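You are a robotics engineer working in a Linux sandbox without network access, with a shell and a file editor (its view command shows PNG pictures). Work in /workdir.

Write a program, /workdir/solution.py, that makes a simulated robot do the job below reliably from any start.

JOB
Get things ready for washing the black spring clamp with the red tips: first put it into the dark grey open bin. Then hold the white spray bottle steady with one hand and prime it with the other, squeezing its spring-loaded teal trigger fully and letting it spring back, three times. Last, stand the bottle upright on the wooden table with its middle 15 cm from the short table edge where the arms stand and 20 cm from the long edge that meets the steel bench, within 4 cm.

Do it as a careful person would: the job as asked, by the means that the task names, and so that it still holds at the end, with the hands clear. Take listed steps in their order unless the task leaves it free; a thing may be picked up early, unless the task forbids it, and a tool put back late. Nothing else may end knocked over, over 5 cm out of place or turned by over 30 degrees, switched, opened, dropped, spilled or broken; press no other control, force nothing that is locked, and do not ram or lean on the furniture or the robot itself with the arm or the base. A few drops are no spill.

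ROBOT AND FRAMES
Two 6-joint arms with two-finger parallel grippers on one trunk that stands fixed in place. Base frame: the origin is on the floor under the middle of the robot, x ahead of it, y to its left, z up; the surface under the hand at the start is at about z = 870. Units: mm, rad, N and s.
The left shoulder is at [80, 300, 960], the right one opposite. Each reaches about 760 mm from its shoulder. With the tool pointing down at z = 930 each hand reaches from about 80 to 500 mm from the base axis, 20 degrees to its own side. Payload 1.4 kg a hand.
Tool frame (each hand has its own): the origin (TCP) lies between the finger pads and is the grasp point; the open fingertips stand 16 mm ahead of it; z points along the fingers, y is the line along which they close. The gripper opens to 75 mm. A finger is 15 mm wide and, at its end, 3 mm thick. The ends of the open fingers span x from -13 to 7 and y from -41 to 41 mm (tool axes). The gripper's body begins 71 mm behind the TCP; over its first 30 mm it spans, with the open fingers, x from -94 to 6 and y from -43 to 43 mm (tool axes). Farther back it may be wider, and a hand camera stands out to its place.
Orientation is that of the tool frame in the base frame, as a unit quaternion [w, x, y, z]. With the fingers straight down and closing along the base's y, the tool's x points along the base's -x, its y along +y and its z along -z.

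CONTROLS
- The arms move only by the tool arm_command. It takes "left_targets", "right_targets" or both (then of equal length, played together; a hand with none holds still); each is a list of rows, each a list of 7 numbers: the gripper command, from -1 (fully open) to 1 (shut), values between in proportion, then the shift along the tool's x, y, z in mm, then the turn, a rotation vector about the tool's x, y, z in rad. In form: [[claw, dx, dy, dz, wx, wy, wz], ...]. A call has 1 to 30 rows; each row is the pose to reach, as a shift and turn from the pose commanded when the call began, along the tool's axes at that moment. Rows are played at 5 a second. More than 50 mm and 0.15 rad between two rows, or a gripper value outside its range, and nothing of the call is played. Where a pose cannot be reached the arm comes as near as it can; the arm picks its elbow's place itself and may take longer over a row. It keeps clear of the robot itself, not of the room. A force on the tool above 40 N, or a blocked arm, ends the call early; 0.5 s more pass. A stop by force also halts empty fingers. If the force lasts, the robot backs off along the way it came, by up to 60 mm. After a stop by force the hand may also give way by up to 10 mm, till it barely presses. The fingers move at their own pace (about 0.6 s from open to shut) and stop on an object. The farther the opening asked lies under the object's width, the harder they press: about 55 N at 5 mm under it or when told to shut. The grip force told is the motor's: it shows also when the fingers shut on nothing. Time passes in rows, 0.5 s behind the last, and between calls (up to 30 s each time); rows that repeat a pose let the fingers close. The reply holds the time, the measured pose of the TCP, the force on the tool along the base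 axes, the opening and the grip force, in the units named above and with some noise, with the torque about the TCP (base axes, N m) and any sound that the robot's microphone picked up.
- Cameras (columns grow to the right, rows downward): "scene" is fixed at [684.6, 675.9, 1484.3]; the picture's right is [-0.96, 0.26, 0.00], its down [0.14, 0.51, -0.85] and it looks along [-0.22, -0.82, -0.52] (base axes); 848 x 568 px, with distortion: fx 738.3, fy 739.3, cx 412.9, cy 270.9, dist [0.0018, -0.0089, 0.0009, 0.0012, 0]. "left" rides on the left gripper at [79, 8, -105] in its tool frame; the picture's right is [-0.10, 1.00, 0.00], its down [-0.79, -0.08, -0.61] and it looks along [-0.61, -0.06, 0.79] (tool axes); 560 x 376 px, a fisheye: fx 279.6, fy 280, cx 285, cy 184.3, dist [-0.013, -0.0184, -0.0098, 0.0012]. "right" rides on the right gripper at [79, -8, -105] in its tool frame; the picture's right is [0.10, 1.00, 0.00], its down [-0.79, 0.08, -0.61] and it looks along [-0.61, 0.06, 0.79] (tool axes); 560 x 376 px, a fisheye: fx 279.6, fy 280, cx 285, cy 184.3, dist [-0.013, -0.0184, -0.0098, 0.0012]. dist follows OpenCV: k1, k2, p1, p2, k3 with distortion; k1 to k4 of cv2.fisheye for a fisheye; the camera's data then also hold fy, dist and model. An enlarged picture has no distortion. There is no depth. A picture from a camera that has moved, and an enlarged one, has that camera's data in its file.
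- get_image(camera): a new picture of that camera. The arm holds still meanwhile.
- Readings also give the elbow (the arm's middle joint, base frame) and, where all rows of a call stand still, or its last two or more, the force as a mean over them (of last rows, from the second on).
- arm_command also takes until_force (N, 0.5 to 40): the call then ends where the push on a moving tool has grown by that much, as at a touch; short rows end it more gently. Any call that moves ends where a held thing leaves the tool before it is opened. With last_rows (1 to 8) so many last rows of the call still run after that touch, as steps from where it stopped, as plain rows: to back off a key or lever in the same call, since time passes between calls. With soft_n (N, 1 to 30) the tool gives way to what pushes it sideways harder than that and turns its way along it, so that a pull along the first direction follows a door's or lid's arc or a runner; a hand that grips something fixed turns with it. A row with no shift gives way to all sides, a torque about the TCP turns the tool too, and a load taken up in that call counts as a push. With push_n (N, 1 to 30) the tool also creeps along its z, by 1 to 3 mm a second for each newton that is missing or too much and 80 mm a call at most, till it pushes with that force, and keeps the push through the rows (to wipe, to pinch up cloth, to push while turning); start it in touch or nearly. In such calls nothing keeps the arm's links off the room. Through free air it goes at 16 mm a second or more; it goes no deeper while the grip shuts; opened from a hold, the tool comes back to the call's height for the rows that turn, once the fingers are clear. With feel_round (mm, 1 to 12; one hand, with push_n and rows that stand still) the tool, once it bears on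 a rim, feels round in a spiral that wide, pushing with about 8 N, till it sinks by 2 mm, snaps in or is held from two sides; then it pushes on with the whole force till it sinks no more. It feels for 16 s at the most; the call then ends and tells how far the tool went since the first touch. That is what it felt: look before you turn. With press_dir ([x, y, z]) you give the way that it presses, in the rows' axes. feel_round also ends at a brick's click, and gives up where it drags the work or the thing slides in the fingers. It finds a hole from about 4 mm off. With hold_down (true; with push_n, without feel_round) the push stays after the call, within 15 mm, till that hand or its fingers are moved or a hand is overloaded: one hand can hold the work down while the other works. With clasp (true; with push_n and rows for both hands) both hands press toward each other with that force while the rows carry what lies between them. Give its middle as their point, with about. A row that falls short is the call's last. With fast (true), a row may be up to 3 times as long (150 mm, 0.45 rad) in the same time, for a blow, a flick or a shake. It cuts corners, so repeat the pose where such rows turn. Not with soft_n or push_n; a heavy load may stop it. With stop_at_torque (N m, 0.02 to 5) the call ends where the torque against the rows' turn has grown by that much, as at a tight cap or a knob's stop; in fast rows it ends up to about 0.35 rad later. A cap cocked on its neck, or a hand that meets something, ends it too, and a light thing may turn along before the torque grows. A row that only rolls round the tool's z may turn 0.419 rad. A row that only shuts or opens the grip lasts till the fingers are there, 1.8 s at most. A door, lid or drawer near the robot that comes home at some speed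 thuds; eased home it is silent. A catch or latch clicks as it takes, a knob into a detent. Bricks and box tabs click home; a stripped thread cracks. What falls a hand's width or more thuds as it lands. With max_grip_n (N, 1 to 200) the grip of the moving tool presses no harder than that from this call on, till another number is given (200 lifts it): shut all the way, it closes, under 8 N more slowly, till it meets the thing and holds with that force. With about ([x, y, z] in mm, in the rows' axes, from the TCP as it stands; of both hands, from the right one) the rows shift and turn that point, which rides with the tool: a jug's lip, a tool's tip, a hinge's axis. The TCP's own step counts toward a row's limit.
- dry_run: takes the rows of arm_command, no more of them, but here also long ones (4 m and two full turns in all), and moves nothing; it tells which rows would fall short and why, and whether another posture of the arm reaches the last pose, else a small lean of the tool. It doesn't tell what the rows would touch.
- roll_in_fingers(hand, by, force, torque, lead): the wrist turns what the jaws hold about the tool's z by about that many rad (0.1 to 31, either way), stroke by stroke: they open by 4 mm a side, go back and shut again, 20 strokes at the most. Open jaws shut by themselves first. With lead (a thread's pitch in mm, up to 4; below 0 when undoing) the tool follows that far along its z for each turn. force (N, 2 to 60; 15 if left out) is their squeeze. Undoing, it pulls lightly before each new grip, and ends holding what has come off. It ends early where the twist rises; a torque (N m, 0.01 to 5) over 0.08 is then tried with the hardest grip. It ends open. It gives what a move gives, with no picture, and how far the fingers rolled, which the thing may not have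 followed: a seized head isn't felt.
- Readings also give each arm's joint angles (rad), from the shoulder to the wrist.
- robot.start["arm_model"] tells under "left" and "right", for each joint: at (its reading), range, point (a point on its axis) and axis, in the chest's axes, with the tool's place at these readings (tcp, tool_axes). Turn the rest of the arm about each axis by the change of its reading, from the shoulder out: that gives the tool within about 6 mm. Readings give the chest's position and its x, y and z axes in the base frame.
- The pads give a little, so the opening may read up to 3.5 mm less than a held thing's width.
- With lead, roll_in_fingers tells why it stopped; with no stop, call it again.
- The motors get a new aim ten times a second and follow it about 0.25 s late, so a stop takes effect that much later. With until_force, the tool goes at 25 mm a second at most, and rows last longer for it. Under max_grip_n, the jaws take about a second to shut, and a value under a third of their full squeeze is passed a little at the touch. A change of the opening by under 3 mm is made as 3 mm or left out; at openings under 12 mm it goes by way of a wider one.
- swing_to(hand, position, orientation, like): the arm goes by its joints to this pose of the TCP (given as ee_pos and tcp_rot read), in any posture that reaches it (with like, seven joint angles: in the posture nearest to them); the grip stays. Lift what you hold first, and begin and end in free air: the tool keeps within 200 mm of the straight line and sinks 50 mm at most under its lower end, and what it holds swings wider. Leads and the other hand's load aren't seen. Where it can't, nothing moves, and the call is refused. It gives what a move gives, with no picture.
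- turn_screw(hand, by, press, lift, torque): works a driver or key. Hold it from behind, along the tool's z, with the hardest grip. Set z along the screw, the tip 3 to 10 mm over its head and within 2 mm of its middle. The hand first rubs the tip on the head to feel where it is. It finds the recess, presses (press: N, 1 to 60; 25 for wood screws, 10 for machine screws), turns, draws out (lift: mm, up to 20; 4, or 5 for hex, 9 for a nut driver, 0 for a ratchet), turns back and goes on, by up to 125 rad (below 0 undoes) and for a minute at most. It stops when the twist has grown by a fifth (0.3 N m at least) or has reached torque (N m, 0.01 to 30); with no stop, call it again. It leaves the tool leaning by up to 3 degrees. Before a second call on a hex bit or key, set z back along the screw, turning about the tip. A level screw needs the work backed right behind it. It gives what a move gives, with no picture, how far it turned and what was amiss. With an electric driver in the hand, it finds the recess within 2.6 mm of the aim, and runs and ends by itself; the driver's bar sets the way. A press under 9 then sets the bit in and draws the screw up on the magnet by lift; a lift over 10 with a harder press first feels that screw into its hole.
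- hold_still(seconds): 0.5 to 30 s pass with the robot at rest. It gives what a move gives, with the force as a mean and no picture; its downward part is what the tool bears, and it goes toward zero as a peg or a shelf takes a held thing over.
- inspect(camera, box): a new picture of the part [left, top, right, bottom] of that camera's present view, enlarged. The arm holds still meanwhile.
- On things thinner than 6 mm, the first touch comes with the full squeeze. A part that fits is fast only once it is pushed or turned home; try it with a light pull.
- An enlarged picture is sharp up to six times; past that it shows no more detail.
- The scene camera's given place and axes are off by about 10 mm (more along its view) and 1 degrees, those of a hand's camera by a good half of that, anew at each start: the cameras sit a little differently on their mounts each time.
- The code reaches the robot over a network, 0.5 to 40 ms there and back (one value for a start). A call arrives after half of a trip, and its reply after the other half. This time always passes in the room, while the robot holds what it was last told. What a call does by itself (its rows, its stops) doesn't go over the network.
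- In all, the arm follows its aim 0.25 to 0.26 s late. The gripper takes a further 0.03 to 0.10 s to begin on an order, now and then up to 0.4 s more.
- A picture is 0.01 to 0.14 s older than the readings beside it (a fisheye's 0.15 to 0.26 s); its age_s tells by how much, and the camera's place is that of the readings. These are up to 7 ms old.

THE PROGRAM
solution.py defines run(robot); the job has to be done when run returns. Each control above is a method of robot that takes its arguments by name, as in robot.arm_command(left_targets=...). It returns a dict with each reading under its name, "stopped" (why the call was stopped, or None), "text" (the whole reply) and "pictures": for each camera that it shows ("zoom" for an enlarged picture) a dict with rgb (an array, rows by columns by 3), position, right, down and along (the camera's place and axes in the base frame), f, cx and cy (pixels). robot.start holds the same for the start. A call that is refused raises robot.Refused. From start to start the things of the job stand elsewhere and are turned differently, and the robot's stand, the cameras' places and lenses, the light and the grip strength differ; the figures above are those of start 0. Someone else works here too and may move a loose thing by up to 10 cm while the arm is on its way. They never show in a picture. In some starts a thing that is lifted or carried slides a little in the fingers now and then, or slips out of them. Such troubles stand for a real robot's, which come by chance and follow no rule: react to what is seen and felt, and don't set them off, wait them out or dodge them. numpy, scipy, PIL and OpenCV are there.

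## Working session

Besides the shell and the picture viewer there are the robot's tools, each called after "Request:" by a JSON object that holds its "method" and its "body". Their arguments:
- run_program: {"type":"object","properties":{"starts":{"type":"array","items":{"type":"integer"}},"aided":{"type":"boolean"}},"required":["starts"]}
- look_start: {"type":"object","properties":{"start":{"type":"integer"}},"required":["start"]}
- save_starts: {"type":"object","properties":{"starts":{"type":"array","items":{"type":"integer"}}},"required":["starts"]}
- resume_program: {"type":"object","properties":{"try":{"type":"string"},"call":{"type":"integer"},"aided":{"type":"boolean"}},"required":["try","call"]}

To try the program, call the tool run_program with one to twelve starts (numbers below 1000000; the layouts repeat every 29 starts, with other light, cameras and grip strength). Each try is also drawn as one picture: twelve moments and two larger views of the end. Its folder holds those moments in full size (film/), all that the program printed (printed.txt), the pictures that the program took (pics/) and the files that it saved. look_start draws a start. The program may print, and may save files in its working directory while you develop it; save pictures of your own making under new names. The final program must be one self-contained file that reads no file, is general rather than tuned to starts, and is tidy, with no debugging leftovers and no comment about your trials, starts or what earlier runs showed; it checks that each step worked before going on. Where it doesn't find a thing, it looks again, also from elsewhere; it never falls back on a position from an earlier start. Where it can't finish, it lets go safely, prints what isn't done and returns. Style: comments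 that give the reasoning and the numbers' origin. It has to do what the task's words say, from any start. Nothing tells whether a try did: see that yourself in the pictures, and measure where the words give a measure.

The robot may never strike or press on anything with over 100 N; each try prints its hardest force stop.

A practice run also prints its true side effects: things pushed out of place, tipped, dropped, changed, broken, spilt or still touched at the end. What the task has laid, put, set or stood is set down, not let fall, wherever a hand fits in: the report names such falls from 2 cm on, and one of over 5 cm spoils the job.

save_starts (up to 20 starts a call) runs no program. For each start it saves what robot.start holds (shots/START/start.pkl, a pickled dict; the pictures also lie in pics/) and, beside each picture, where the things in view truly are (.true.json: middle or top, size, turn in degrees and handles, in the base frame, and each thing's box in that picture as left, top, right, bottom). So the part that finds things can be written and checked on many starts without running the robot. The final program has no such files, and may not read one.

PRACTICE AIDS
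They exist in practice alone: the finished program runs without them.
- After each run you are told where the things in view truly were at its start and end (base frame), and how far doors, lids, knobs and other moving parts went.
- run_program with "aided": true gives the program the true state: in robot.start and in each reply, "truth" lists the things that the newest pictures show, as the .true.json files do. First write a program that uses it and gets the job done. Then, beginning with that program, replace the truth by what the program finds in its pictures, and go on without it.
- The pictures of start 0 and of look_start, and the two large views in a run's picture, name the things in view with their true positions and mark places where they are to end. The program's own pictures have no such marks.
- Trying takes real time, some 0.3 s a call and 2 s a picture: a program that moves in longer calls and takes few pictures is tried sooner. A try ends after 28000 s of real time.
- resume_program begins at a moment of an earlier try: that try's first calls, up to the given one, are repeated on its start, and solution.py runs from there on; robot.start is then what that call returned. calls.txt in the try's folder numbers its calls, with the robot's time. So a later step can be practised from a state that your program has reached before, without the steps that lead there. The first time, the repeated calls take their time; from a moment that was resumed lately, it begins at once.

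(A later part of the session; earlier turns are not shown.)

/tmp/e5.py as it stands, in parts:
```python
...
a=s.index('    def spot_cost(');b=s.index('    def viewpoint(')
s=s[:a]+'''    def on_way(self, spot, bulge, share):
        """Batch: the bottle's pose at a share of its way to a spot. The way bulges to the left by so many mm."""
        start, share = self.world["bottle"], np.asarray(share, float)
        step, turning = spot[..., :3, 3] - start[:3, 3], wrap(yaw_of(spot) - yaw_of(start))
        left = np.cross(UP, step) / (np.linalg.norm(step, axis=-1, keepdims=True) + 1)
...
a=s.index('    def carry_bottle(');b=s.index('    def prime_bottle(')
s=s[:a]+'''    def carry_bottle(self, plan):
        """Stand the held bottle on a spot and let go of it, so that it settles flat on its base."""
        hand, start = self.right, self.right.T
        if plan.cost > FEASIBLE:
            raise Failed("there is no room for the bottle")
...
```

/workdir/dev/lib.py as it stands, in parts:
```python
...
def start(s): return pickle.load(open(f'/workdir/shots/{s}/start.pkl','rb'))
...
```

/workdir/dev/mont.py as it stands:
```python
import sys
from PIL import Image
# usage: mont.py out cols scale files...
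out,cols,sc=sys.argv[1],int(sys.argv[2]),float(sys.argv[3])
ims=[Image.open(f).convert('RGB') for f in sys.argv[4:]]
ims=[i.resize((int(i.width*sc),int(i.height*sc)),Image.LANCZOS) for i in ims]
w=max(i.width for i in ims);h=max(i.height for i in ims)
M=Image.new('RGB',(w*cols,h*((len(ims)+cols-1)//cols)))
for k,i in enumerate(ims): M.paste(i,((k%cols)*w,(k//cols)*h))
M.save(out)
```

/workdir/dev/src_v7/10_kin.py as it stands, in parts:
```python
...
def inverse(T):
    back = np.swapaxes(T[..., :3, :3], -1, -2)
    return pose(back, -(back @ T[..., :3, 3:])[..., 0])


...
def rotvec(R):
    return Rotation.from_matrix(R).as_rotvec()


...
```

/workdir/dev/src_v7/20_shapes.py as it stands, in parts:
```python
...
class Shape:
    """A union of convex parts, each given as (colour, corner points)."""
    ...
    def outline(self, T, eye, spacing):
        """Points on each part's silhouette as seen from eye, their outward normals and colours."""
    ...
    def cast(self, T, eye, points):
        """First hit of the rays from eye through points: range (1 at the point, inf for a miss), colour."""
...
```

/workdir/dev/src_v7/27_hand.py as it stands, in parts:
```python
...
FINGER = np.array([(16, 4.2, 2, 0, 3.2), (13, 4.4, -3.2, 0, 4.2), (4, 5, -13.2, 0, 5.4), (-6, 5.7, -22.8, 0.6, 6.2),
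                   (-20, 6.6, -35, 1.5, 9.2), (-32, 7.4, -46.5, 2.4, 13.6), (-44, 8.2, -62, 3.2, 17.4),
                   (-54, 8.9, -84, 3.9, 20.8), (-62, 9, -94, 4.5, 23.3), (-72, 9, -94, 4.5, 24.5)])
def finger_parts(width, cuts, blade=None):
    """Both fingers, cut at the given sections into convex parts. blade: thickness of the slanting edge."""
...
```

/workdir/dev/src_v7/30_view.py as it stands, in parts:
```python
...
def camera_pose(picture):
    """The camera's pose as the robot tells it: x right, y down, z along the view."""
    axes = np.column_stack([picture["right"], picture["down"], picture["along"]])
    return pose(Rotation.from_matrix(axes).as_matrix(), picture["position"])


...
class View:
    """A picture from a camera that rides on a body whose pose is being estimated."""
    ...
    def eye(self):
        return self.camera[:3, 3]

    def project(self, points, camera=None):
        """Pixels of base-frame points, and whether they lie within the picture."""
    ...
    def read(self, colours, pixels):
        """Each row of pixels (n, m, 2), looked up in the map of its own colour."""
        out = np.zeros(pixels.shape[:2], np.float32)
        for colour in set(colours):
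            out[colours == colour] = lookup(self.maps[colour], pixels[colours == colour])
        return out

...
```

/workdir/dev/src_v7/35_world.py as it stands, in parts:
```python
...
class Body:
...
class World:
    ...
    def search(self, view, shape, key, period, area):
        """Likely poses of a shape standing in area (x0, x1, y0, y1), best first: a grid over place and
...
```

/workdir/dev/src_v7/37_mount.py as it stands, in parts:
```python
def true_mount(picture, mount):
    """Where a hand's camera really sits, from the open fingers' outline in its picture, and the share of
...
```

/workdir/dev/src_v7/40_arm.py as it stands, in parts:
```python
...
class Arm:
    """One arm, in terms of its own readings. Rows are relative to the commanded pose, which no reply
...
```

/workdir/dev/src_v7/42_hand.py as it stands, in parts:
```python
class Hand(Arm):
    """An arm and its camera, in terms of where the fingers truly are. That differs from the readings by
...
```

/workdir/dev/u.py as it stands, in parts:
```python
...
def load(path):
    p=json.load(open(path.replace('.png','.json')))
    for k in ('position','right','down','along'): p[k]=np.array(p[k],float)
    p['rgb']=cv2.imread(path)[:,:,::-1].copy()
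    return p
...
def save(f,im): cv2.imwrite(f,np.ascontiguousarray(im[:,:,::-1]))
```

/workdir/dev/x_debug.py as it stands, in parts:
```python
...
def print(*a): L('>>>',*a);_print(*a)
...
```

```bash
cd /workdir; D=runs/051_start157; python3 dev/mont.py /tmp/m.jpg 2 0.8 $D/ov05.jpg $D/ov06.jpg $D/ov07.jpg $D/ov08.jpg; cut -c1-150 $D/log.txt | grep -E "pinch|drag|grip \[ 0. 40|>>>|NEW" | sed -n 14,200p | awk '{k=$1$2$3; if(k!=p)print; p=k}' | cut -c1-110 | head -60; grep -n "" $D/calls.txt | sed -n 15,20p
```

```text
 pinch 7 [677 184 888|156 44 -176] (2, -1) [-17.  -3.  46.]
   NEW clamp [768 143 870|70 -0 -0]
 drag 1+7 [743 151 900|-84 -10 -135] [675 187 902|-84 -8 -146] along 19 askew -7 len 79 drawn 79
 drag 1+0 [743 152 900|-83 -10 -135] [675 188 902|-84 -8 -146] along 19 askew -7 len 79 drawn 79
 drag 1+0 [742 152 900|-83 -10 -135] [674 188 902|-84 -8 -146] along 19 askew -7 len 79 drawn 79
   NEW clamp [696 174 870|71 0 -0]
 pinch 7 [666 185 888|157 39 -176] (3, -1) [-6. -3. 51.]
 pinch 8 [667 186 888|159 41 -176] (3, -1) [-5. -3. 49.]
   l #52 grip [ 0. 40.] w 0.0 gf 10.7 shift [ 0.5 -0.5  1.1] [-0.1  0.1 -0. ] R [410.2, -297.7, 1032.7]
>>> Trouble: the jaws have missed the clamp.
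   NEW tub [889 128 870|166 -0 0]
 pinch 7 [703 174 887|148 50 176] (0, -1) [-10.   2.  40.]
   NEW clamp [762 127 870|61 -0 0]
 drag 1+6 [739 138 899|-93 -12 -134] [678 188 901|-92 -10 -144] along 17 askew -9 len 80 drawn 80
 drag 1+0 [738 140 899|-92 -12 -134] [677 189 901|-92 -10 -144] along 17 askew -9 len 80 drawn 80
 drag 1+0 [737 139 899|-92 -12 -134] [676 189 901|-92 -10 -144] along 17 askew -9 len 80 drawn 80
   NEW clamp [699 166 870|63 -0 -0]
 pinch 0 [692 170 887|143 45 177] (1, -1) [-8.  2. 45.]
 pinch 2 [694 170 887|144 48 176] (1, -1) [-7.  3. 42.]
 pinch 2 [693 170 887|143 48 176] (1, -1) [-6.  3. 42.]
   l #87 grip [ 0. 40.] w 0.0 gf 33.8 shift [-0.1 -1.1  1. ] [-0.2  0.1 -0.1] R [411.1, -298.0, 1031.6]
>>> Trouble: the jaws have missed the clamp.
 pinch 3 [681 177 887|152 46 -176] (2, -1) [-3. -3. 44.]
   NEW clamp [715 184 870|65 -0 0]
 pinch 5 [696 192 887|161 47 -177] (2, -1) [ 4. -2. 43.]
 pinch 6 [697 192 887|162 47 -177] (2, -1) [ 5. -2. 43.]
   l #103 grip [ 0. 40.] w 0.0 gf 30.7 shift [ 0.2 -0.4 -1.4] [ 0.   0.1 -0. ] R [411.4, -298.5, 1033.7]
>>> Trouble: the jaws have missed the clamp.
 pinch 8 [685 197 887|154 43 177] (3, -1) [ 2.  2. 47.]
   NEW clamp [795 157 870|76 -0 -0]
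 drag 1+10 [781 157 897|-80 1 -120] [677 192 902|-84 1 -145] along 5 askew -3 len 113 drawn 113
 drag 1+0 [779 158 897|-79 1 -120] [676 193 902|-84 1 -145] along 5 askew -3 len 113 drawn 113
   NEW clamp [689 177 870|74 -0 -0]
 pinch 6 [695 178 887|152 47 -177] (0, -1) [-14.  -2.  43.]
 pinch 7 [696 178 887|153 48 -177] (0, -1) [-13.  -2.  42.]
   l #140 grip [ 0. 40.] w 0.0 gf 28.4 shift [-1.   0.5 -4.7] [0.3 0.7 0.1] R [409.9, -297.6, 1039.1]
>>> Trouble: the jaws have missed the clamp.
 pinch 2 [684 182 888|155 45 -176] (1, -1) [-12.  -3.  45.]
   NEW clamp [775 144 870|72 -0 -0]
 drag 1+7 [730 157 900|-84 -11 -139] [655 198 903|-83 -7 -155] along 39 askew -9 len 89 drawn 89
 drag 1+0 [730 158 900|-84 -11 -139] [654 200 903|-83 -7 -155] along 39 askew -9 len 89 drawn 89
 drag 1+0 [729 158 900|-84 -11 -139] [654 200 903|-83 -7 -155] along 39 askew -9 len 89 drawn 89
   NEW clamp [695 174 870|71 -0 -0]
 drag 0+2 [654 193 899|-125 -13 -135] [644 216 899|-125 -13 -135] along 39 askew -45 len 25 drawn 25
 drag 0+0 [655 193 899|-125 -13 -135] [644 215 899|-125 -13 -135] along 39 askew -45 len 25 drawn 25
   NEW clamp [696 175 870|76 -0 -0]
 drag 0+2 [651 193 898|-139 -4 -126] [639 214 898|-139 -4 -126] along 42 askew -46 len 25 drawn 25
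 drag 0+0 [651 193 898|-139 -4 -126] [639 214 898|-139 -4 -126] along 42 askew -46 len 25 drawn 25
 drag 0+0 [650 196 898|-138 -4 -126] [638 218 898|-138 -4 -126] along 42 askew -46 len 25 drawn 25
   NEW clamp [696 174 870|76 0 -0]
 drag 0+2 [653 190 900|-129 -12 -136] [642 213 900|-129 -12 -136] along 41 askew -52 len 25 drawn 25
 drag 0+0 [652 190 900|-129 -12 -136] [642 213 900|-129 -12 -136] along 41 askew -52 len 25 drawn 25
>>> Trouble: the clamp is not where it was.
   NEW clamp [653 191 870|62 -0 -0]
   NEW clamp [700 196 870|89 -0 -0]
 drag 0+3 [666 202 900|-116 -9 -138] [644 224 900|-116 -9 -138] along 30 askew -43 len 30 drawn 30
>>> Trouble: the clamp is not where it was.
 drag 0+3 [672 206 899|-127 -10 -132] [650 222 899|-127 -10 -132] along 25 askew -34 len 27 drawn 27
>>> Trouble: the clamp is not where it was.
 drag 0+3 [655 205 899|-129 -8 -133] [633 228 899|-129 -8 -133] along 42 askew -45 len 31 drawn 31
15:15 61.9 s arm_command
16:16 63.2 s arm_command
17:17 63.2 s get_image
18:18 67.5 s arm_command
19:19 69.0 s arm_command
20:20 73.3 s arm_command
```

View /tmp/m.jpg

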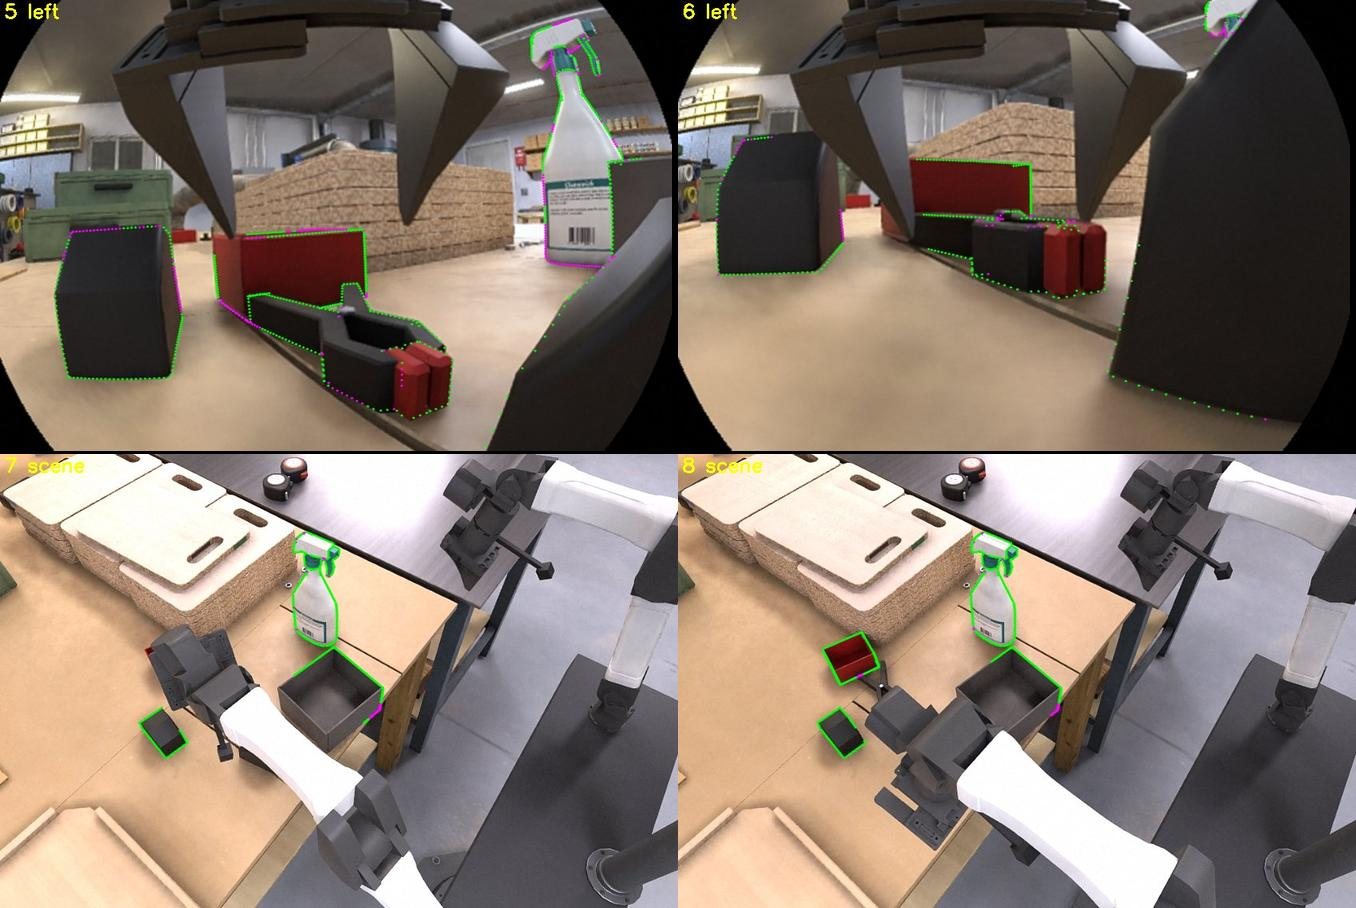

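```bash
cd /workdir; cat dev/src/42_hand.py dev/src/37_mount.py; sed -n 60,118p dev/src/40_arm.py; cat > /tmp/p.py <<'E'
import re,glob
for f in sorted(glob.glob('/workdir/runs/04[67]_*/log.txt')+glob.glob('/workdir/runs/05[01]_*/log.txt')):
    Ls=open(f).read().splitlines()
    for i,l in enumerate(Ls):
        if l=='PINCH_CLAMP':
            p=[x for x in Ls[:i] if x.startswith(' pinch')][-1];m=[x for x in Ls[:i] if re.match(r'   l #\d+ move',x)][-1]
            lk=[x for x in Ls[:i] if x.startswith(' look') and 'left' in x]
            z=lambda s:float(re.search(r'err \[([^\]]*)\]',s)[1].split()[2])
            pz=float(re.search(r'\[\S+ \S+ (\S+)\|',p)[1]);mz=float(re.search(r'\[\S+ \S+ (\S+)\|',m)[1])
            w=re.search(r' w (\S+)',Ls[i+1])
            nxt=[x for x in Ls[i:i+14] if '>>>' in x]
            print(f[14:26],'lk',lk[-1].split()[1],p[p.index('('):].replace(' ','').replace('.',' '),'high %+.0f'%(mz-pz+z(lk[-1])-z(lk[-2])),'w',w and w[1],nxt[0][13:40] if nxt else '')
E
python3 /tmp/p.py
```

```text
class Hand(Arm):
    """An arm and its camera, in terms of where the fingers truly are. That differs from the readings by
    some millimetres and degrees, which are measured with each picture. Most of it comes from the arm's big
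    joints, so it is kept as a shift of the wrist and a turn about it, in the turntable's axes."""

    def __init__(self, robot, side):
        super().__init__(robot, side)
        picture = robot.start["pictures"][side]
        told = inverse(self.read) @ camera_pose(picture)
        mount, found = true_mount(picture, told)
        self.mount = mount if found > 0.6 else told
        self.error = np.zeros(6)
        self.load = None  # the shape that it carries through the air, and that shape's pose in the tool frame

    def seen_at(self, T):
        """Take note of the tool's true pose."""
        error = apply(T, WRIST_IN_TOOL) - apply(self.read, WRIST_IN_TOOL), rotvec(T[:3, :3] @ self.read[:3, :3].T)
        self.error = np.ravel(error @ turn(2, self.q[0]))

    def corrected(self, T, sign=1):
        """Batch: true tool poses from read ones, or with sign -1 the other way."""
        wrist = apply(T, WRIST_IN_TOOL)
        axes = turn(2, np.arctan2(wrist[..., 1] - self.kin.root[1], wrist[..., 0] - self.kin.root[0]))
        R = axes @ from_rotvec(sign * self.error[3:]) @ np.swapaxes(axes, -1, -2) @ T[..., :3, :3]
        return pose(R, wrist + axes @ (sign * self.error[:3]) - R @ WRIST_IN_TOOL)

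    @property
    def T(self):
        return self.corrected(self.read)

    def poses(self, q):
        return self.corrected(self.kin.forward(q))

    def solve(self, T):
        return self.kin.solve(self.corrected(T, -1))

    def joints(self, T):
        """Batch: the joints for true poses, kept a degree off their stops. Grips are planned within reach,
        and on the way to one or back it does no harm to stay a little short."""
        return np.clip(self.solve(T)[0], self.kin.low + 0.02, self.kin.high - 0.02)

    def raised(self, q, height):
        """Batch: the joints with the tool lifted by the shoulder alone. That is always within reach and
        leaves the other joints at rest, so it is the most exact move that this arm has."""
        lever = np.linalg.norm(self.kin.forward(q)[..., :2, 3] - self.kin.root[:2], axis=-1) - SHOULDER_AHEAD
        return q - np.asarray(height / lever)[..., None] * np.eye(6)[1]

    def above(self, T, height):
        return self.poses(self.raised(self.joints(T), height))

    def swing(self, q, pace=20.0):
        """Go straight in joint space."""
        self.follow(np.linspace(self.q, q, 20)[1:], pace)

    def glide(self, T, pace=12.0):
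        """Go in a straight line."""
        self.follow(self.joints(blend(self.T, T, np.linspace(0, 1, 20)[1:])), pace)

    def lower(self, T):
        """From above a pose, line up the other joints while still in free air, then come down by the shoulder.
        Gives how far above the pose the hand has stayed."""
        q = self.joints(T)
        self.settle(self.poses(np.r_[q[0], self.q[1], q[2:]]))
        q = np.r_[self.q[0], q[1], self.q[2:]]
        self.follow(np.linspace(self.q, self.raised(q, T[2, 3] - self.poses(q)[2, 3]), 20)[1:], 8, free=False)
        for _ in range(2):
            high = self.T[2, 3] - T[2, 3]
            # The shoulder already bears against its friction, so it follows any further step. That friction does
            # not leave it over 14 mm high, though: then the hand has come down on something.
            if 2.5 < high < 14:
                self.send(self.raised(self.aim, -high * np.array([0.5, 1, 1, 1])))
        return self.T[2, 3] - T[2, 3]

    def hop(self, way, weight, height):
        """Lift a heavy thing by so many mm, carry it and set it down; way gives the hand's poses for shares from
        0 to 1. The command has to run some 8 cm above the hand for that, and a call that ends so is taken for a
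        blocked arm. So it is all one call: 7 rows to take the weight, 14 on the way, 8 to give it back, 1 at rest."""
        rows = np.arange(MOST_ROWS + 1)
        borne = ease(rows / 7) - ease((rows - 21) / 8)
        path = self.joints(way(ease((rows - 7) / 14)))
        self.send(self.aims_for(self.raised(path, height * borne)[1:], weight * borne))

    def settle(self, T, tolerance=3.0):
        """Take out what the joints' friction has left of the way to a pose."""
        for _ in range(3):
            if not self.nudge(self.corrected(T, -1), tolerance):
                break

    def parts(self, margin, with_camera=True):
        """The hand and its load as (shape, pose in the tool frame)."""
        shape = hand_shape(round(self.width), margin, with_camera)
        return [(shape, np.eye(4))] + ([self.load] if self.load else [])


def true_mount(picture, mount):
    """Where a hand's camera really sits, from the open fingers' outline in its picture, and the share of
    that outline which was found. The told place is off by about 5 mm, too much for the trigger."""
    camera = Body(mount)
    view = View(picture, camera, np.eye(4))
    fingers = Shape([("blind", part) for part in finger_parts(FULL_OPENING, range(len(FINGER)), blade=3)])
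    # The fingers' own grey, from spots that lie on them wherever the camera sits.
    spots = [(x, side * y, z) for side in (-1, 1)
             for x, y, z in ((3, 52, -45), (3, 50, -35), (3, 54, -50), (0, 45, -30))]
    grey = np.median(lookup(view.rgb, view.project(np.array(spots, float))[0][None])[0], axis=0)
    r, g, b = np.moveaxis(view.rgb, -1, 0)
    warmer = (r - b) / (r + b + 10) - (grey[0] - grey[2]) / (grey[0] + grey[2] + 10)
    view.maps["blind"] = ramp(g / grey[1], 2.1, 1.4) * ramp(warmer, 0.24, 0.12)
    prior, moved = np.linalg.inv(spread((5, 3.5, 5), 0.5)), np.zeros(6)
    for reach in (26, 22, 18, 14, 10, 8, 6, 4, 3, 3):
        points, normals, colours = fingers.outline(np.eye(4), view.eye, 1.5)
        keep = np.isinf(fingers.cast(np.eye(4), view.eye, points + 1.2 * normals)[0])
        keep &= np.where(points[:, 0] > -10, points[:, 2] > -60, points[:, 2] > -30)  # the rest is hidden
        points, normals = points[keep], normals[keep]
        offset, height, _ = view.edges(points, normals, colours[keep], reach)
        J = -np.c_[normals, np.cross(points - view.eye, normals)]
        weight = 0.6 * height / (1 + (offset / max(0.5, 0.16 * reach)) ** 2) ** 1.5
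        step = np.linalg.solve(prior + J.T @ (weight[:, None] * J), J.T @ (weight * offset) - prior @ moved)
        moved += step
        camera.T = pose(from_rotvec(step[3:]) @ camera.T[:3, :3], camera.T[:3, 3] + step[:3])
    return camera.T, np.mean((height > 0) & (abs(offset) < 0.7))
        for change in np.diff(wanted, axis=0):
            leads.append(np.clip(leads[-1] + 8 * change, -JOINT_LAG, JOINT_LAG))
        aims += leads
        # What else lies between command and joint fades out on the way. A joint that has no way to go
        # keeps its command, and so stays where it is.
        fading = 1 - np.linspace(0, 1, len(wanted))[:, None] * (np.ptp(wanted, axis=0) > 1e-4)
        return (aims + (self.aim - aims[0]) * fading)[1:]

    def follow(self, path, pace, free=True):
        """Go along a dense joint path at up to pace mm a row, easing in and out. free: it ends in free air."""
        path = np.vstack([self.q, path])
        poses = self.kin.forward(path)
        moves = inverse(poses[:-1]) @ poses[1:]
        # 300 mm a radian keeps the turn per row under the limit of 0.15 rad at any pace used here. It goes for
        # the joints too: near full stretch they turn far for a short way.
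        turns = np.c_[np.linalg.norm(rotvec(moves[:, :3, :3]), axis=1), abs(np.diff(path, axis=0))]
        lengths = np.maximum(np.linalg.norm(moves[:, :3, 3], axis=1), 300 * turns.max(1))
        along = np.r_[0, np.cumsum(lengths + 1e-6)]
        time = np.linspace(0, 1, int(1.4 * along[-1] / pace) + 4)[1:]
        at = along[-1] * (0.2 * time + 0.8 * ease(time))
        aims = self.aims_for(np.column_stack([np.interp(at, along, joint) for joint in path.T]), self.weight)
        self.send(np.vstack([aims, aims[-1], aims[-1]]))
        if free:
            if gap(self.read, poses[-1])[0] > 15:  # more than friction accounts for: it may still be on its way
                self.send(np.tile(self.aim, (6, 1)))
            self.aim += self.doubt * (self.q - path[-1]) * (np.ptp(path, axis=0) > 1e-4)
            self.doubt = max(0.25, 0.6 * self.doubt)

    def nudge(self, target, tolerance):
        """One correction toward a pose close by, with as few joints as will do, since each joint
        that moves adds its own stick-slip. False if none is needed."""
        def miss(q):
            moves = inverse(target) @ self.kin.forward(q)
            # 100 mm a radian: about what a turn does to the ends of the hand.
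            return np.concatenate([moves[..., :3, 3], 100 * rotvec(moves[..., :3, :3])], -1)

        error = miss(self.q)
        if np.linalg.norm(error) < tolerance:
            return False
        J = (miss(self.q + 1e-3 * np.eye(6)) - error).T / 1e-3
        best = None
        for joints in np.indices([2] * 6).reshape(6, -1).T:
            A = J * joints
            step = -np.linalg.solve(A.T @ A + 15 ** 2 * np.eye(6), A.T @ error)
            # Stick-slip leaves a joint about 0.15 degrees from where it was sent.
            cost = np.sum((error + A @ step) ** 2) + np.sum((A * np.radians(0.15)) ** 2)
            if best is None or cost < best[0]:
                best = cost, step
        step = best[1]
        if not np.any(abs(step) > 1e-4):
            return False
        self.follow([self.q + step], pace=8)
        return True

    def grip(self, opening, force=None):
        """Set the opening (mm); with a force (N), the jaws stop on what they meet and hold with it."""
        self.claw = 1 - 2 * opening / FULL_OPENING
        # Under a force limit the jaws take about a second.
        self.send(np.tile(self.aim, (7 if force else 3, 1)), max_grip_n=force or 200)
046_start126 lk 8 (3,-1)[22 4 38 ] high +0 w 40.3 
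046_start127 lk 15 (1,-1)[5 3 41 ] high +4 w 49.3 
046_start128 lk 6 (1,-1)[-18 -2 44 ] high +0 w 49.9 
046_start129 lk 6 (1,-1)[-19 -2 44 ] high -1 w 50.5 
046_start130 lk 36 (1,-1)[-1 8 40 ] high +2 w 48.1 
046_start131 lk 6 (0,-1)[-18 3 43 ] high -1 w 51.8 
046_start132 lk 6 (1,-1)[-19 -3 43 ] high +1 w 48.5 
046_start133 lk 6 (1,-1)[-13 -3 41 ] high +6 w 49.9 
046_start134 lk 6 (1,-1)[-18 -2 44 ] high +2 w 48.9 stopped in row 11 (left han
046_start134 lk 14 (0,-1)[-6 2 44 ] high +1 w 53.2 
046_start135 lk 6 (2,-1)[-11 3 38 ] high +4 w 45.4 stopped in row 10 (left han
046_start135 lk 15 (3,-1)[-16 -4 40 ] high -2 w 41.0 stopped in row 9 (left hand
046_start135 lk 23 (0,-1)[20 -3 40 ] high -0 w 52.0 
047_start136 lk 6 (3,-1)[-10 -3 40 ] high +4 w 41.4 
047_start137 lk 6 (2,-1)[-10 3 38 ] high -1 w 45.6 
047_start138 lk 6 (1,-1)[-18 -1 43 ] high -0 w 49.2 stopped in row 11 (left han
047_start138 lk 13 (0,-1)[-9 3 41 ] high +4 w 54.5 
047_start139 lk 6 (3,-1)[-9 -3 39 ] high -1 w 42.3 
047_start140 lk 11 (1,-1)[-24 -5 52 ] high +1 w 46.5 
047_start141 lk 7 (0,-1)[-18 2 42 ] high +0 w 52.8 stopped in row 7 (left hand
047_start141 lk 14 (1,-1)[-6 3 43 ] high +8 w 50.2 
047_start142 lk 6 (1,1)[19 7 44 ] high -0 w 49.1 
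047_start143 lk 6 (1,-1)[-15 -3 42 ] high +1 w 49.3 
047_start144 lk 6 (2,-1)[-12 -3 40 ] high +4 w 46.8 
050_start151 lk 6 (2,-1)[-11 3 39 ] high +1 w 45.1 
050_start152 lk 6 (3,-1)[-7 -3 38 ] high -1 w 41.9 
050_start155 lk 7 (2,-1)[17 8 38 ] high -1 w 44.8 
050_start156 lk 12 (3,-1)[18 3 43 ] high +3 w 40.2 stopped in row 6 (left hand
050_start158 lk 6 (1,-1)[-18 -2 46 ] high +1 w 48.6 
050_start160 lk 6 (0,-1)[-18 -3 42 ] high +3 w 53.6 
050_start161 lk 6 (1,-1)[-18 -3 43 ] high +3 w 48.0 
050_start162 lk 6 (1,-1)[-15 -3 41 ] high +1 w 49.1 
051_start156 lk 12 (2,-1)[11 3 39 ] high -1 w 45.0 
051_start157 lk 6 (1,-1)[-18 -3 43 ] high +6 w 0.0 the jaws have missed the cl
051_start157 lk 16 (3,-1)[-5 -3 49 ] high -2 w 0.0 the jaws have missed the cl
051_start157 lk 26 (1,-1)[-6 3 42 ] high +3 w 0.0 the jaws have missed the cl
051_start157 lk 31 (2,-1)[5 -2 43 ] high +4 w 0.0 the jaws have missed the cl
051_start157 lk 41 (0,-1)[-13 -2 42 ] high +5 w 0.0 the jaws have missed the cl
051_start159 lk 19 (1,-1)[-6 8 38 ] high +4 w 47.4 
051_start163 lk 6 (1,-1)[-18 -3 44 ] high +3 w 49.7 
051_start164 lk 6 (2,-1)[-13 3 38 ] high +4 w 44.6 
051_start165 lk 6 (2,-1)[-9 -3 38 ] high -0 w 45.4 
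051_start166 lk 6 (2,-1)[-11 3 38 ] high -1 w 45.1 
051_start167 lk 6 (1,-1)[-18 -3 43 ] high -2 w 50.0 
051_start168 lk 6 (3,-1)[-10 -3 39 ] high +2 w 42.0 
051_start169 lk 16 (1,-1)[-15 -3 38 ] high +0 w 48.4 
051_start170 lk 6 (0,-1)[-17 2 42 ] high +3 w 50.0 
051_start171 lk 6 (2,1)[19 6 41 ] high -2 w 46.2 
```

```bash
cd /workdir; export OMP_NUM_THREADS=1; cat dev/lib.py; cat dev/src/27_hand.py; ls runs/051_start157/pics | head -8; ls shots | tr '\n' ' '
```

```text
import sys,glob,time;sys.path.insert(0,'/workdir/dev')
from u import *
for _f in sorted(glob.glob('/workdir/dev/src/[0-9]*.py')): exec(compile(open(_f).read(),_f,'exec'))
def start(s): return pickle.load(open(f'/workdir/shots/{s}/start.pkl','rb'))
def truth(s):
    T={}
    for k in (s%29,s%29+29):
      for c in ['left','right','scene']:
        try: L=json.load(open(f'/workdir/shots/{k}/pics/000_{c}.true.json'))['things']
        except FileNotFoundError: continue
        for x in L: T[(x['name'],tuple(x['centre']))]=x
    out={}
    for t in T.values():
        c=t['centre'];y=np.radians(t.get('yaw',0))
        if t['name']=='spring clamp': out['clamp']=on_table(c[0],c[1],y)
        if t['name']=='parts bin': out['bin']=on_table(c[0],c[1],y)
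        if t['name']=='parts tub' and c[0]<1000: out['tub']=on_table(c[0],c[1],y)
        if t['name']=='spray bottle': out['bottle']=on_table(c[0]+1.5,c[1],y+np.pi)
        if t['name']=='work table': out['table']=on_table(c[0]-1550,c[1]-540,0)
        if t['name']=='hold-down block' and c[0]<1000: out['block1' if t['yaw']<90 else 'block2']=on_table(c[0],c[1],y)
    if 'tub' not in out and 'block2' in out: out['tub']=on_table(out['block2'][0,3]+45,out['block2'][1,3]-110,np.radians(3))
    if 'block2' not in out and 'block1' in out: out['block2']=on_table(out['block1'][0,3]+190,out['block1'][1,3]+85,np.radians(170))
    if 'tub' not in out: out['tub']=on_table(out['block2'][0,3]+45,out['block2'][1,3]-110,np.radians(3))
    return out
def overlay(W,view,scale=1,names=None):
    im=cv2.resize(view.picture['rgb'],None,fx=scale,fy=scale,interpolation=cv2.INTER_CUBIC).copy()
    for n in names or W.things():
        X,N,C=W.contour(view,n)
        if not len(X): continue
        o,h,px=view.edges(X,N,C,4);uv=view.project(X)[0]
        for p,g in zip(uv,(h>0)&(abs(o)<np.maximum(1.5*px,2))):
            cv2.circle(im,tuple(((p+.5)*scale*8-4).astype(int)),6,(0,255,0) if g else (255,0,255),-1,cv2.LINE_AA,3)
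    return im
def on_table(x,y,yaw): return pose(turn(2,yaw),[x,y,TABLE_Z])


# ---------------------------------------------------------------- the robot's own shape
# Tool frame; from the job's figures and from pictures of the hand.
FULL_OPENING = 75.0
# Sections of one finger: z, the edge on the camera's side (x), the slanting edge (x), and the inner
# and outer face (y beyond half the opening).
FINGER = np.array([(16, 4.2, 2, 0, 3.2), (13, 4.4, -3.2, 0, 4.2), (4, 5, -13.2, 0, 5.4), (-6, 5.7, -22.8, 0.6, 6.2),
                   (-20, 6.6, -35, 1.5, 9.2), (-32, 7.4, -46.5, 2.4, 13.6), (-44, 8.2, -62, 3.2, 17.4),
                   (-54, 8.9, -84, 3.9, 20.8), (-62, 9, -94, 4.5, 23.3), (-72, 9, -94, 4.5, 24.5)])


def finger_parts(width, cuts, blade=None):
    """Both fingers, cut at the given sections into convex parts. blade: thickness of the slanting edge."""
    def section(row, side):
        z, near, far, inner, outer = row
        back = outer if blade is None else inner + blade
        return [(x, side * (width / 2 + y), z) for x, y in ((near, inner), (near, outer), (far, inner), (far, back))]

    return [np.vstack([section(row, side) for row in FINGER[a:b + 1]])
            for side in (-1, 1) for a, b in zip(cuts, cuts[1:])]


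PALM = [box((-94, 8), (-43, 43), (-96, -66)), box((-94, -70), (-16, 16), (-122, -96)),
        cylinder(30, -195, -94) + [-44, 0, 0]]
# The camera is a cube of about 22 mm that stands on edge at the end of a stalk.
CAMERA = [box((-20, 80), (-9, 9), (-123, -108)),
          box(*[(-12, 12), (-17, 17), (-12, 12)]) @ turn(1, -0.66).T + [86, 0, -115]]


@lru_cache(64)
def hand_shape(width, margin, with_camera=True):
    """The hand as convex parts, grown by a margin (mm)."""
    return blind(finger_parts(width, (0, 3, 6, 9)) + PALM + (CAMERA if with_camera else []), margin)


# Upper arm, forearm and wrist link in the frames of Kinematics.links, with 10 mm to spare.
LINKS = (blind([box((-40, 40), (-40, 40), (-60, UPPER_ARM + 40))], 10),
         blind([box((-85, 40), (-45, 45), (-35, 100)), box((-60, 32), (-35, 35), (120, FOREARM + 30))], 10),
         blind([box((-94, 32), (-35, 35), (-75, 35))], 10))


PAD = np.array([-2.0, 0.0, 7.0])  # the point of the pads that meets the clamp as it lies on the table


def pinched(held, skew=None):
    """The clamp's pose in the tool frame once the jaws are shut on it: midway between them and so far askew.
    If that is not given, it keeps its angle as far as its taper allows."""
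    at, angle = apply(inverse(held), PAD), np.arcsin(held[1, 1])
    skew = np.clip(angle, -CLAMP_TAPER, CLAMP_TAPER) if skew is None else skew
    return held @ pose(turn(2, (angle - skew) * np.sign(held[1, 0])), at) @ shift(0, -at[1], -at[2])
000_left.json
000_left.png
000_right.json
000_right.png
000_scene.json
000_scene.png
001_scene.json
001_scene.png
0 1 10 11 12 13 14 15 16 17 18 19 2 20 21 22 23 24 25 26 27 28 29 3 30 31 32 33 34 35 36 37 38 39 4 43 5 6 7 8 9 
```

Request:
{"method": "save_starts", "body": {"starts": [157,163]}}

```text
shots/157: start.pkl, pics/000_scene.true.json, pics/000_right.true.json, pics/000_left.true.json
shots/163: start.pkl, pics/000_scene.true.json, pics/000_right.true.json, pics/000_left.true.json
```

```bash
cd /workdir; export OMP_NUM_THREADS=1; cat > dev/t_mount157.py <<'E'
exec(open('/workdir/dev/lib.py').read())
class R: pass
ims=[]
for s,pics in ((157,['051_start157/pics/017_left.png']),(163,[])):
    r=R();r.start=start(s);h=Hand(r,'left');p=r.start['pictures']['left'];told=inverse(h.read)@camera_pose(p)
    m,f=true_mount(p,told);print(s,'found %.2f'%f,(m[:3,3]-told[:3,3]).round(1),np.degrees(rotvec(m[:3,:3]@told[:3,:3].T)).round(2))
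    if not pics:
        c=[l.split()[0] for l in open('/workdir/runs/051_start163/calls.txt') if 'get_image' in l]
        pics=['051_start163/pics/%03d_left.png'%int(c[5])]
    for q in [p]+[load('/workdir/runs/'+x) for x in pics]:
        v=View(q,Body(h.mount),np.eye(4));im=cv2.resize(q['rgb'],None,fx=3,fy=3,interpolation=cv2.INTER_CUBIC).copy()
        F=Shape([("blind", part) for part in finger_parts(75, range(len(FINGER)), blade=3)])
        X,N,C=F.outline(np.eye(4),v.eye,1.5);k=np.isinf(F.cast(np.eye(4),v.eye,X+1.2*N)[0])
        for u in v.project(X[k])[0]: cv2.circle(im,tuple(((u+.5)*3).astype(int)),1,(0,255,0),-1)
        ims.append(im[::-1,::-1][250:750,380:1280])
save('/tmp/m.png',np.vstack([np.hstack(ims[:2]),np.hstack(ims[2:])]))
for s in range(0,40):
    r=R();r.start=start(s);h=Hand(r,'left');p=r.start['pictures']['left'];told=inverse(h.read)@camera_pose(p)
    m,f=true_mount(p,told);print(s,'%.2f'%f,(m[:3,3]-told[:3,3]).round().astype(int),end='; ')
E
python3 dev/t_mount157.py
```

```text
157 found 0.27 [11.8 -2.1  0.2] [0.07 0.21 0.11]
163 found 0.92 [ 5.5 -0.3 -8.1] [-0.26  0.1   0.2 ]
0 0.89 [-1  6  6]; 1 0.92 [-7  1  7]; 2 0.91 [ 4 -2 -3]; 3 0.89 [ 1 -2  6]; 4 0.88 [-3 -2 -6]; 5 0.90 [ 1  3 -1]; 6 0.92 [ 2  0 -2]; 7 0.91 [ 1 -3  1]; 8 0.93 [ 3 -2  6]; 9 0.91 [ 1 -5 -6]; 10 0.93 [1 3 2]; 11 0.92 [ 3  2 -1]; 12 0.89 [-3 -1  8]; 13 0.93 [  7   2 -14]; 14 0.88 [-1  4  0]; 15 0.92 [-1 -5 -7]; 16 0.92 [ 3 -2 -3]; 17 0.89 [-2  1  3]; 18 0.93 [-5  0  1]; 19 0.92 [ 0  0 -3]; 20 0.91 [-9 -2 -2]; 21 0.90 [ 6 -4 -4]; 22 0.88 [-14   3  11]; 23 0.89 [-11  -4  -2]; 24 0.85 [ 1 -2 -3]; 25 0.91 [-9  2  9]; 26 0.92 [ 2  5 -5]; 27 0.90 [-5 -2  6]; 28 0.88 [-8 -1 -1]; 29 0.88 [ 1 -5 -1]; 30 0.91 [-4  2 -1]; 31 0.90 [-7  4  0]; 32 0.90 [ 9  1 -9]; 33 0.91 [ 2  1 -9];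 34 0.92 [5 0 3]; 35 0.92 [-1 -2 -6]; 36 0.92 [-2  4 -3]; 37 0.91 [ 2 -3  1]; 38 0.90 [-1 -1  2]; 39 0.92 [0 2 1]; 
```

View /tmp/m.png

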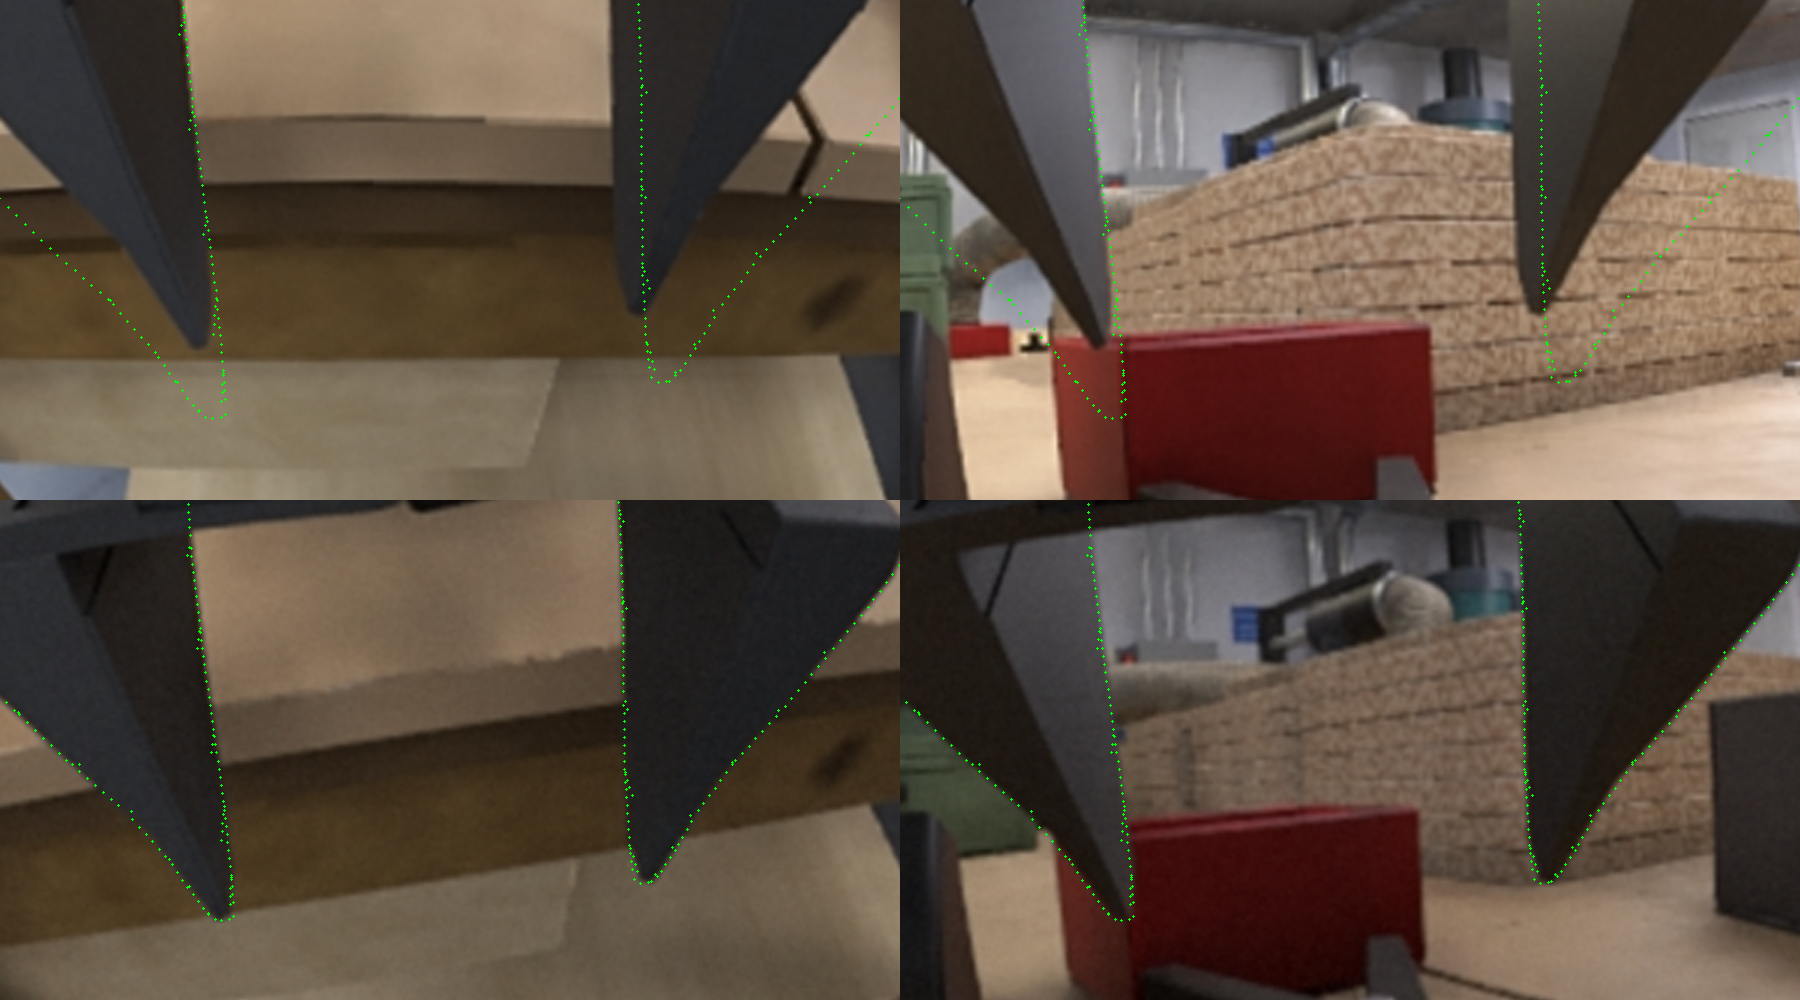

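```bash
cd /workdir; export OMP_NUM_THREADS=1; sed -n 1,117p dev/src/30_view.py | grep -n "def edges" -A 26; cat > /tmp/t.py <<'E'
exec(open('/workdir/dev/lib.py').read())
import os
class R: pass
ims=[]
_V=View
class View(_V):
    def __init__(s,*a): _V.__init__(s,*a);View.last=s
for s in (157,163):
    st=start(s);r=R();r.start=st;a=Arm(r,'left');p=st['pictures']['left'];told=inverse(a.read)@camera_pose(p)
    true_mount(p,told);v=View.last
    ims.append(np.hstack([p['rgb'],np.repeat((v.maps['blind']*255).astype(np.uint8)[...,None],3,2)])[::-1,::-1])
save('/tmp/m.png',np.vstack(ims))
print(len(glob.glob('/workdir/runs/*/pics/000_left.json')));print(open('/workdir/runs/051_start157/pics/000_left.json').read()[:500])
E
python3 /tmp/t.py; grep -n "def load" -A8 dev/u.py
```

```text
100:    def edges(self, points, normals, colours, reach):
101-        """Look up to reach pixels either way along each normal for the place where the colour ends.
102-        Gives the offset (mm), the step's height (0: none found) and the size of a pixel (mm)."""
103-        pixel = np.linalg.norm(points - self.eye, axis=1) / self.f
104-        steps = np.arange(-reach - 3, reach + 4)
105-        pixels, seen = self.project(points[:, None] + (pixel[:, None] * steps)[..., None] * normals[:, None])
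106-        profile = self.read(colours, pixels)
107-        n = 2 * reach + 1
108-        drop = sum(profile[:, k:k + n] - profile[:, 6 - k:6 - k + n] for k in range(3)) / 3
109-        drop *= seen[:, :n] & seen[:, 6:]
110-        best = np.argmax(drop * (1 - 0.4 * (steps[3:-3] / (reach + 1)) ** 2), axis=1)
111-        row = np.arange(len(points))
112-        # The colour maps' thresholds would bias the place: take the middle of the raw change instead.
113-        change = np.linalg.norm(np.diff(lookup(self.rgb, pixels), axis=1), axis=2) ** 2
114-        window = best[:, None] + np.arange(1, 5)
115-        weight = change[row[:, None], window] + 1e-6
116-        place = np.sum(weight * (steps[window] + 0.5), 1) / weight.sum(1)
117-        return place * pixel, np.where(drop[row, best] > 0.3, drop[row, best], 0), pixel
141
{"position": [317.2, 309.0, 989.6], "right": [0.0946, 0.9955, -0.0074], "down": [0.7849, -0.07, 0.6156], "along": [0.6124, -0.064, -0.7879], "f": 279.6, "cx": 285.0, "cy": 184.3, "fy": 280.0, "dist": [-0.013, -0.0184, -0.0098, 0.0012], "model": "fisheye", "age_s": 0.163}
4:def load(path):
5-    p=json.load(open(path.replace('.png','.json')))
6-    for k in ('position','right','down','along'): p[k]=np.array(p[k],float)
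7-    p['rgb']=cv2.imread(path)[:,:,::-1].copy()
8-    return p
9-def project(p,X):
10-    X=np.asarray(X,float)
11-    R=np.array([p['right'],p['down'],p['along']])
12-    c=(X-p['position'])@R.T
```

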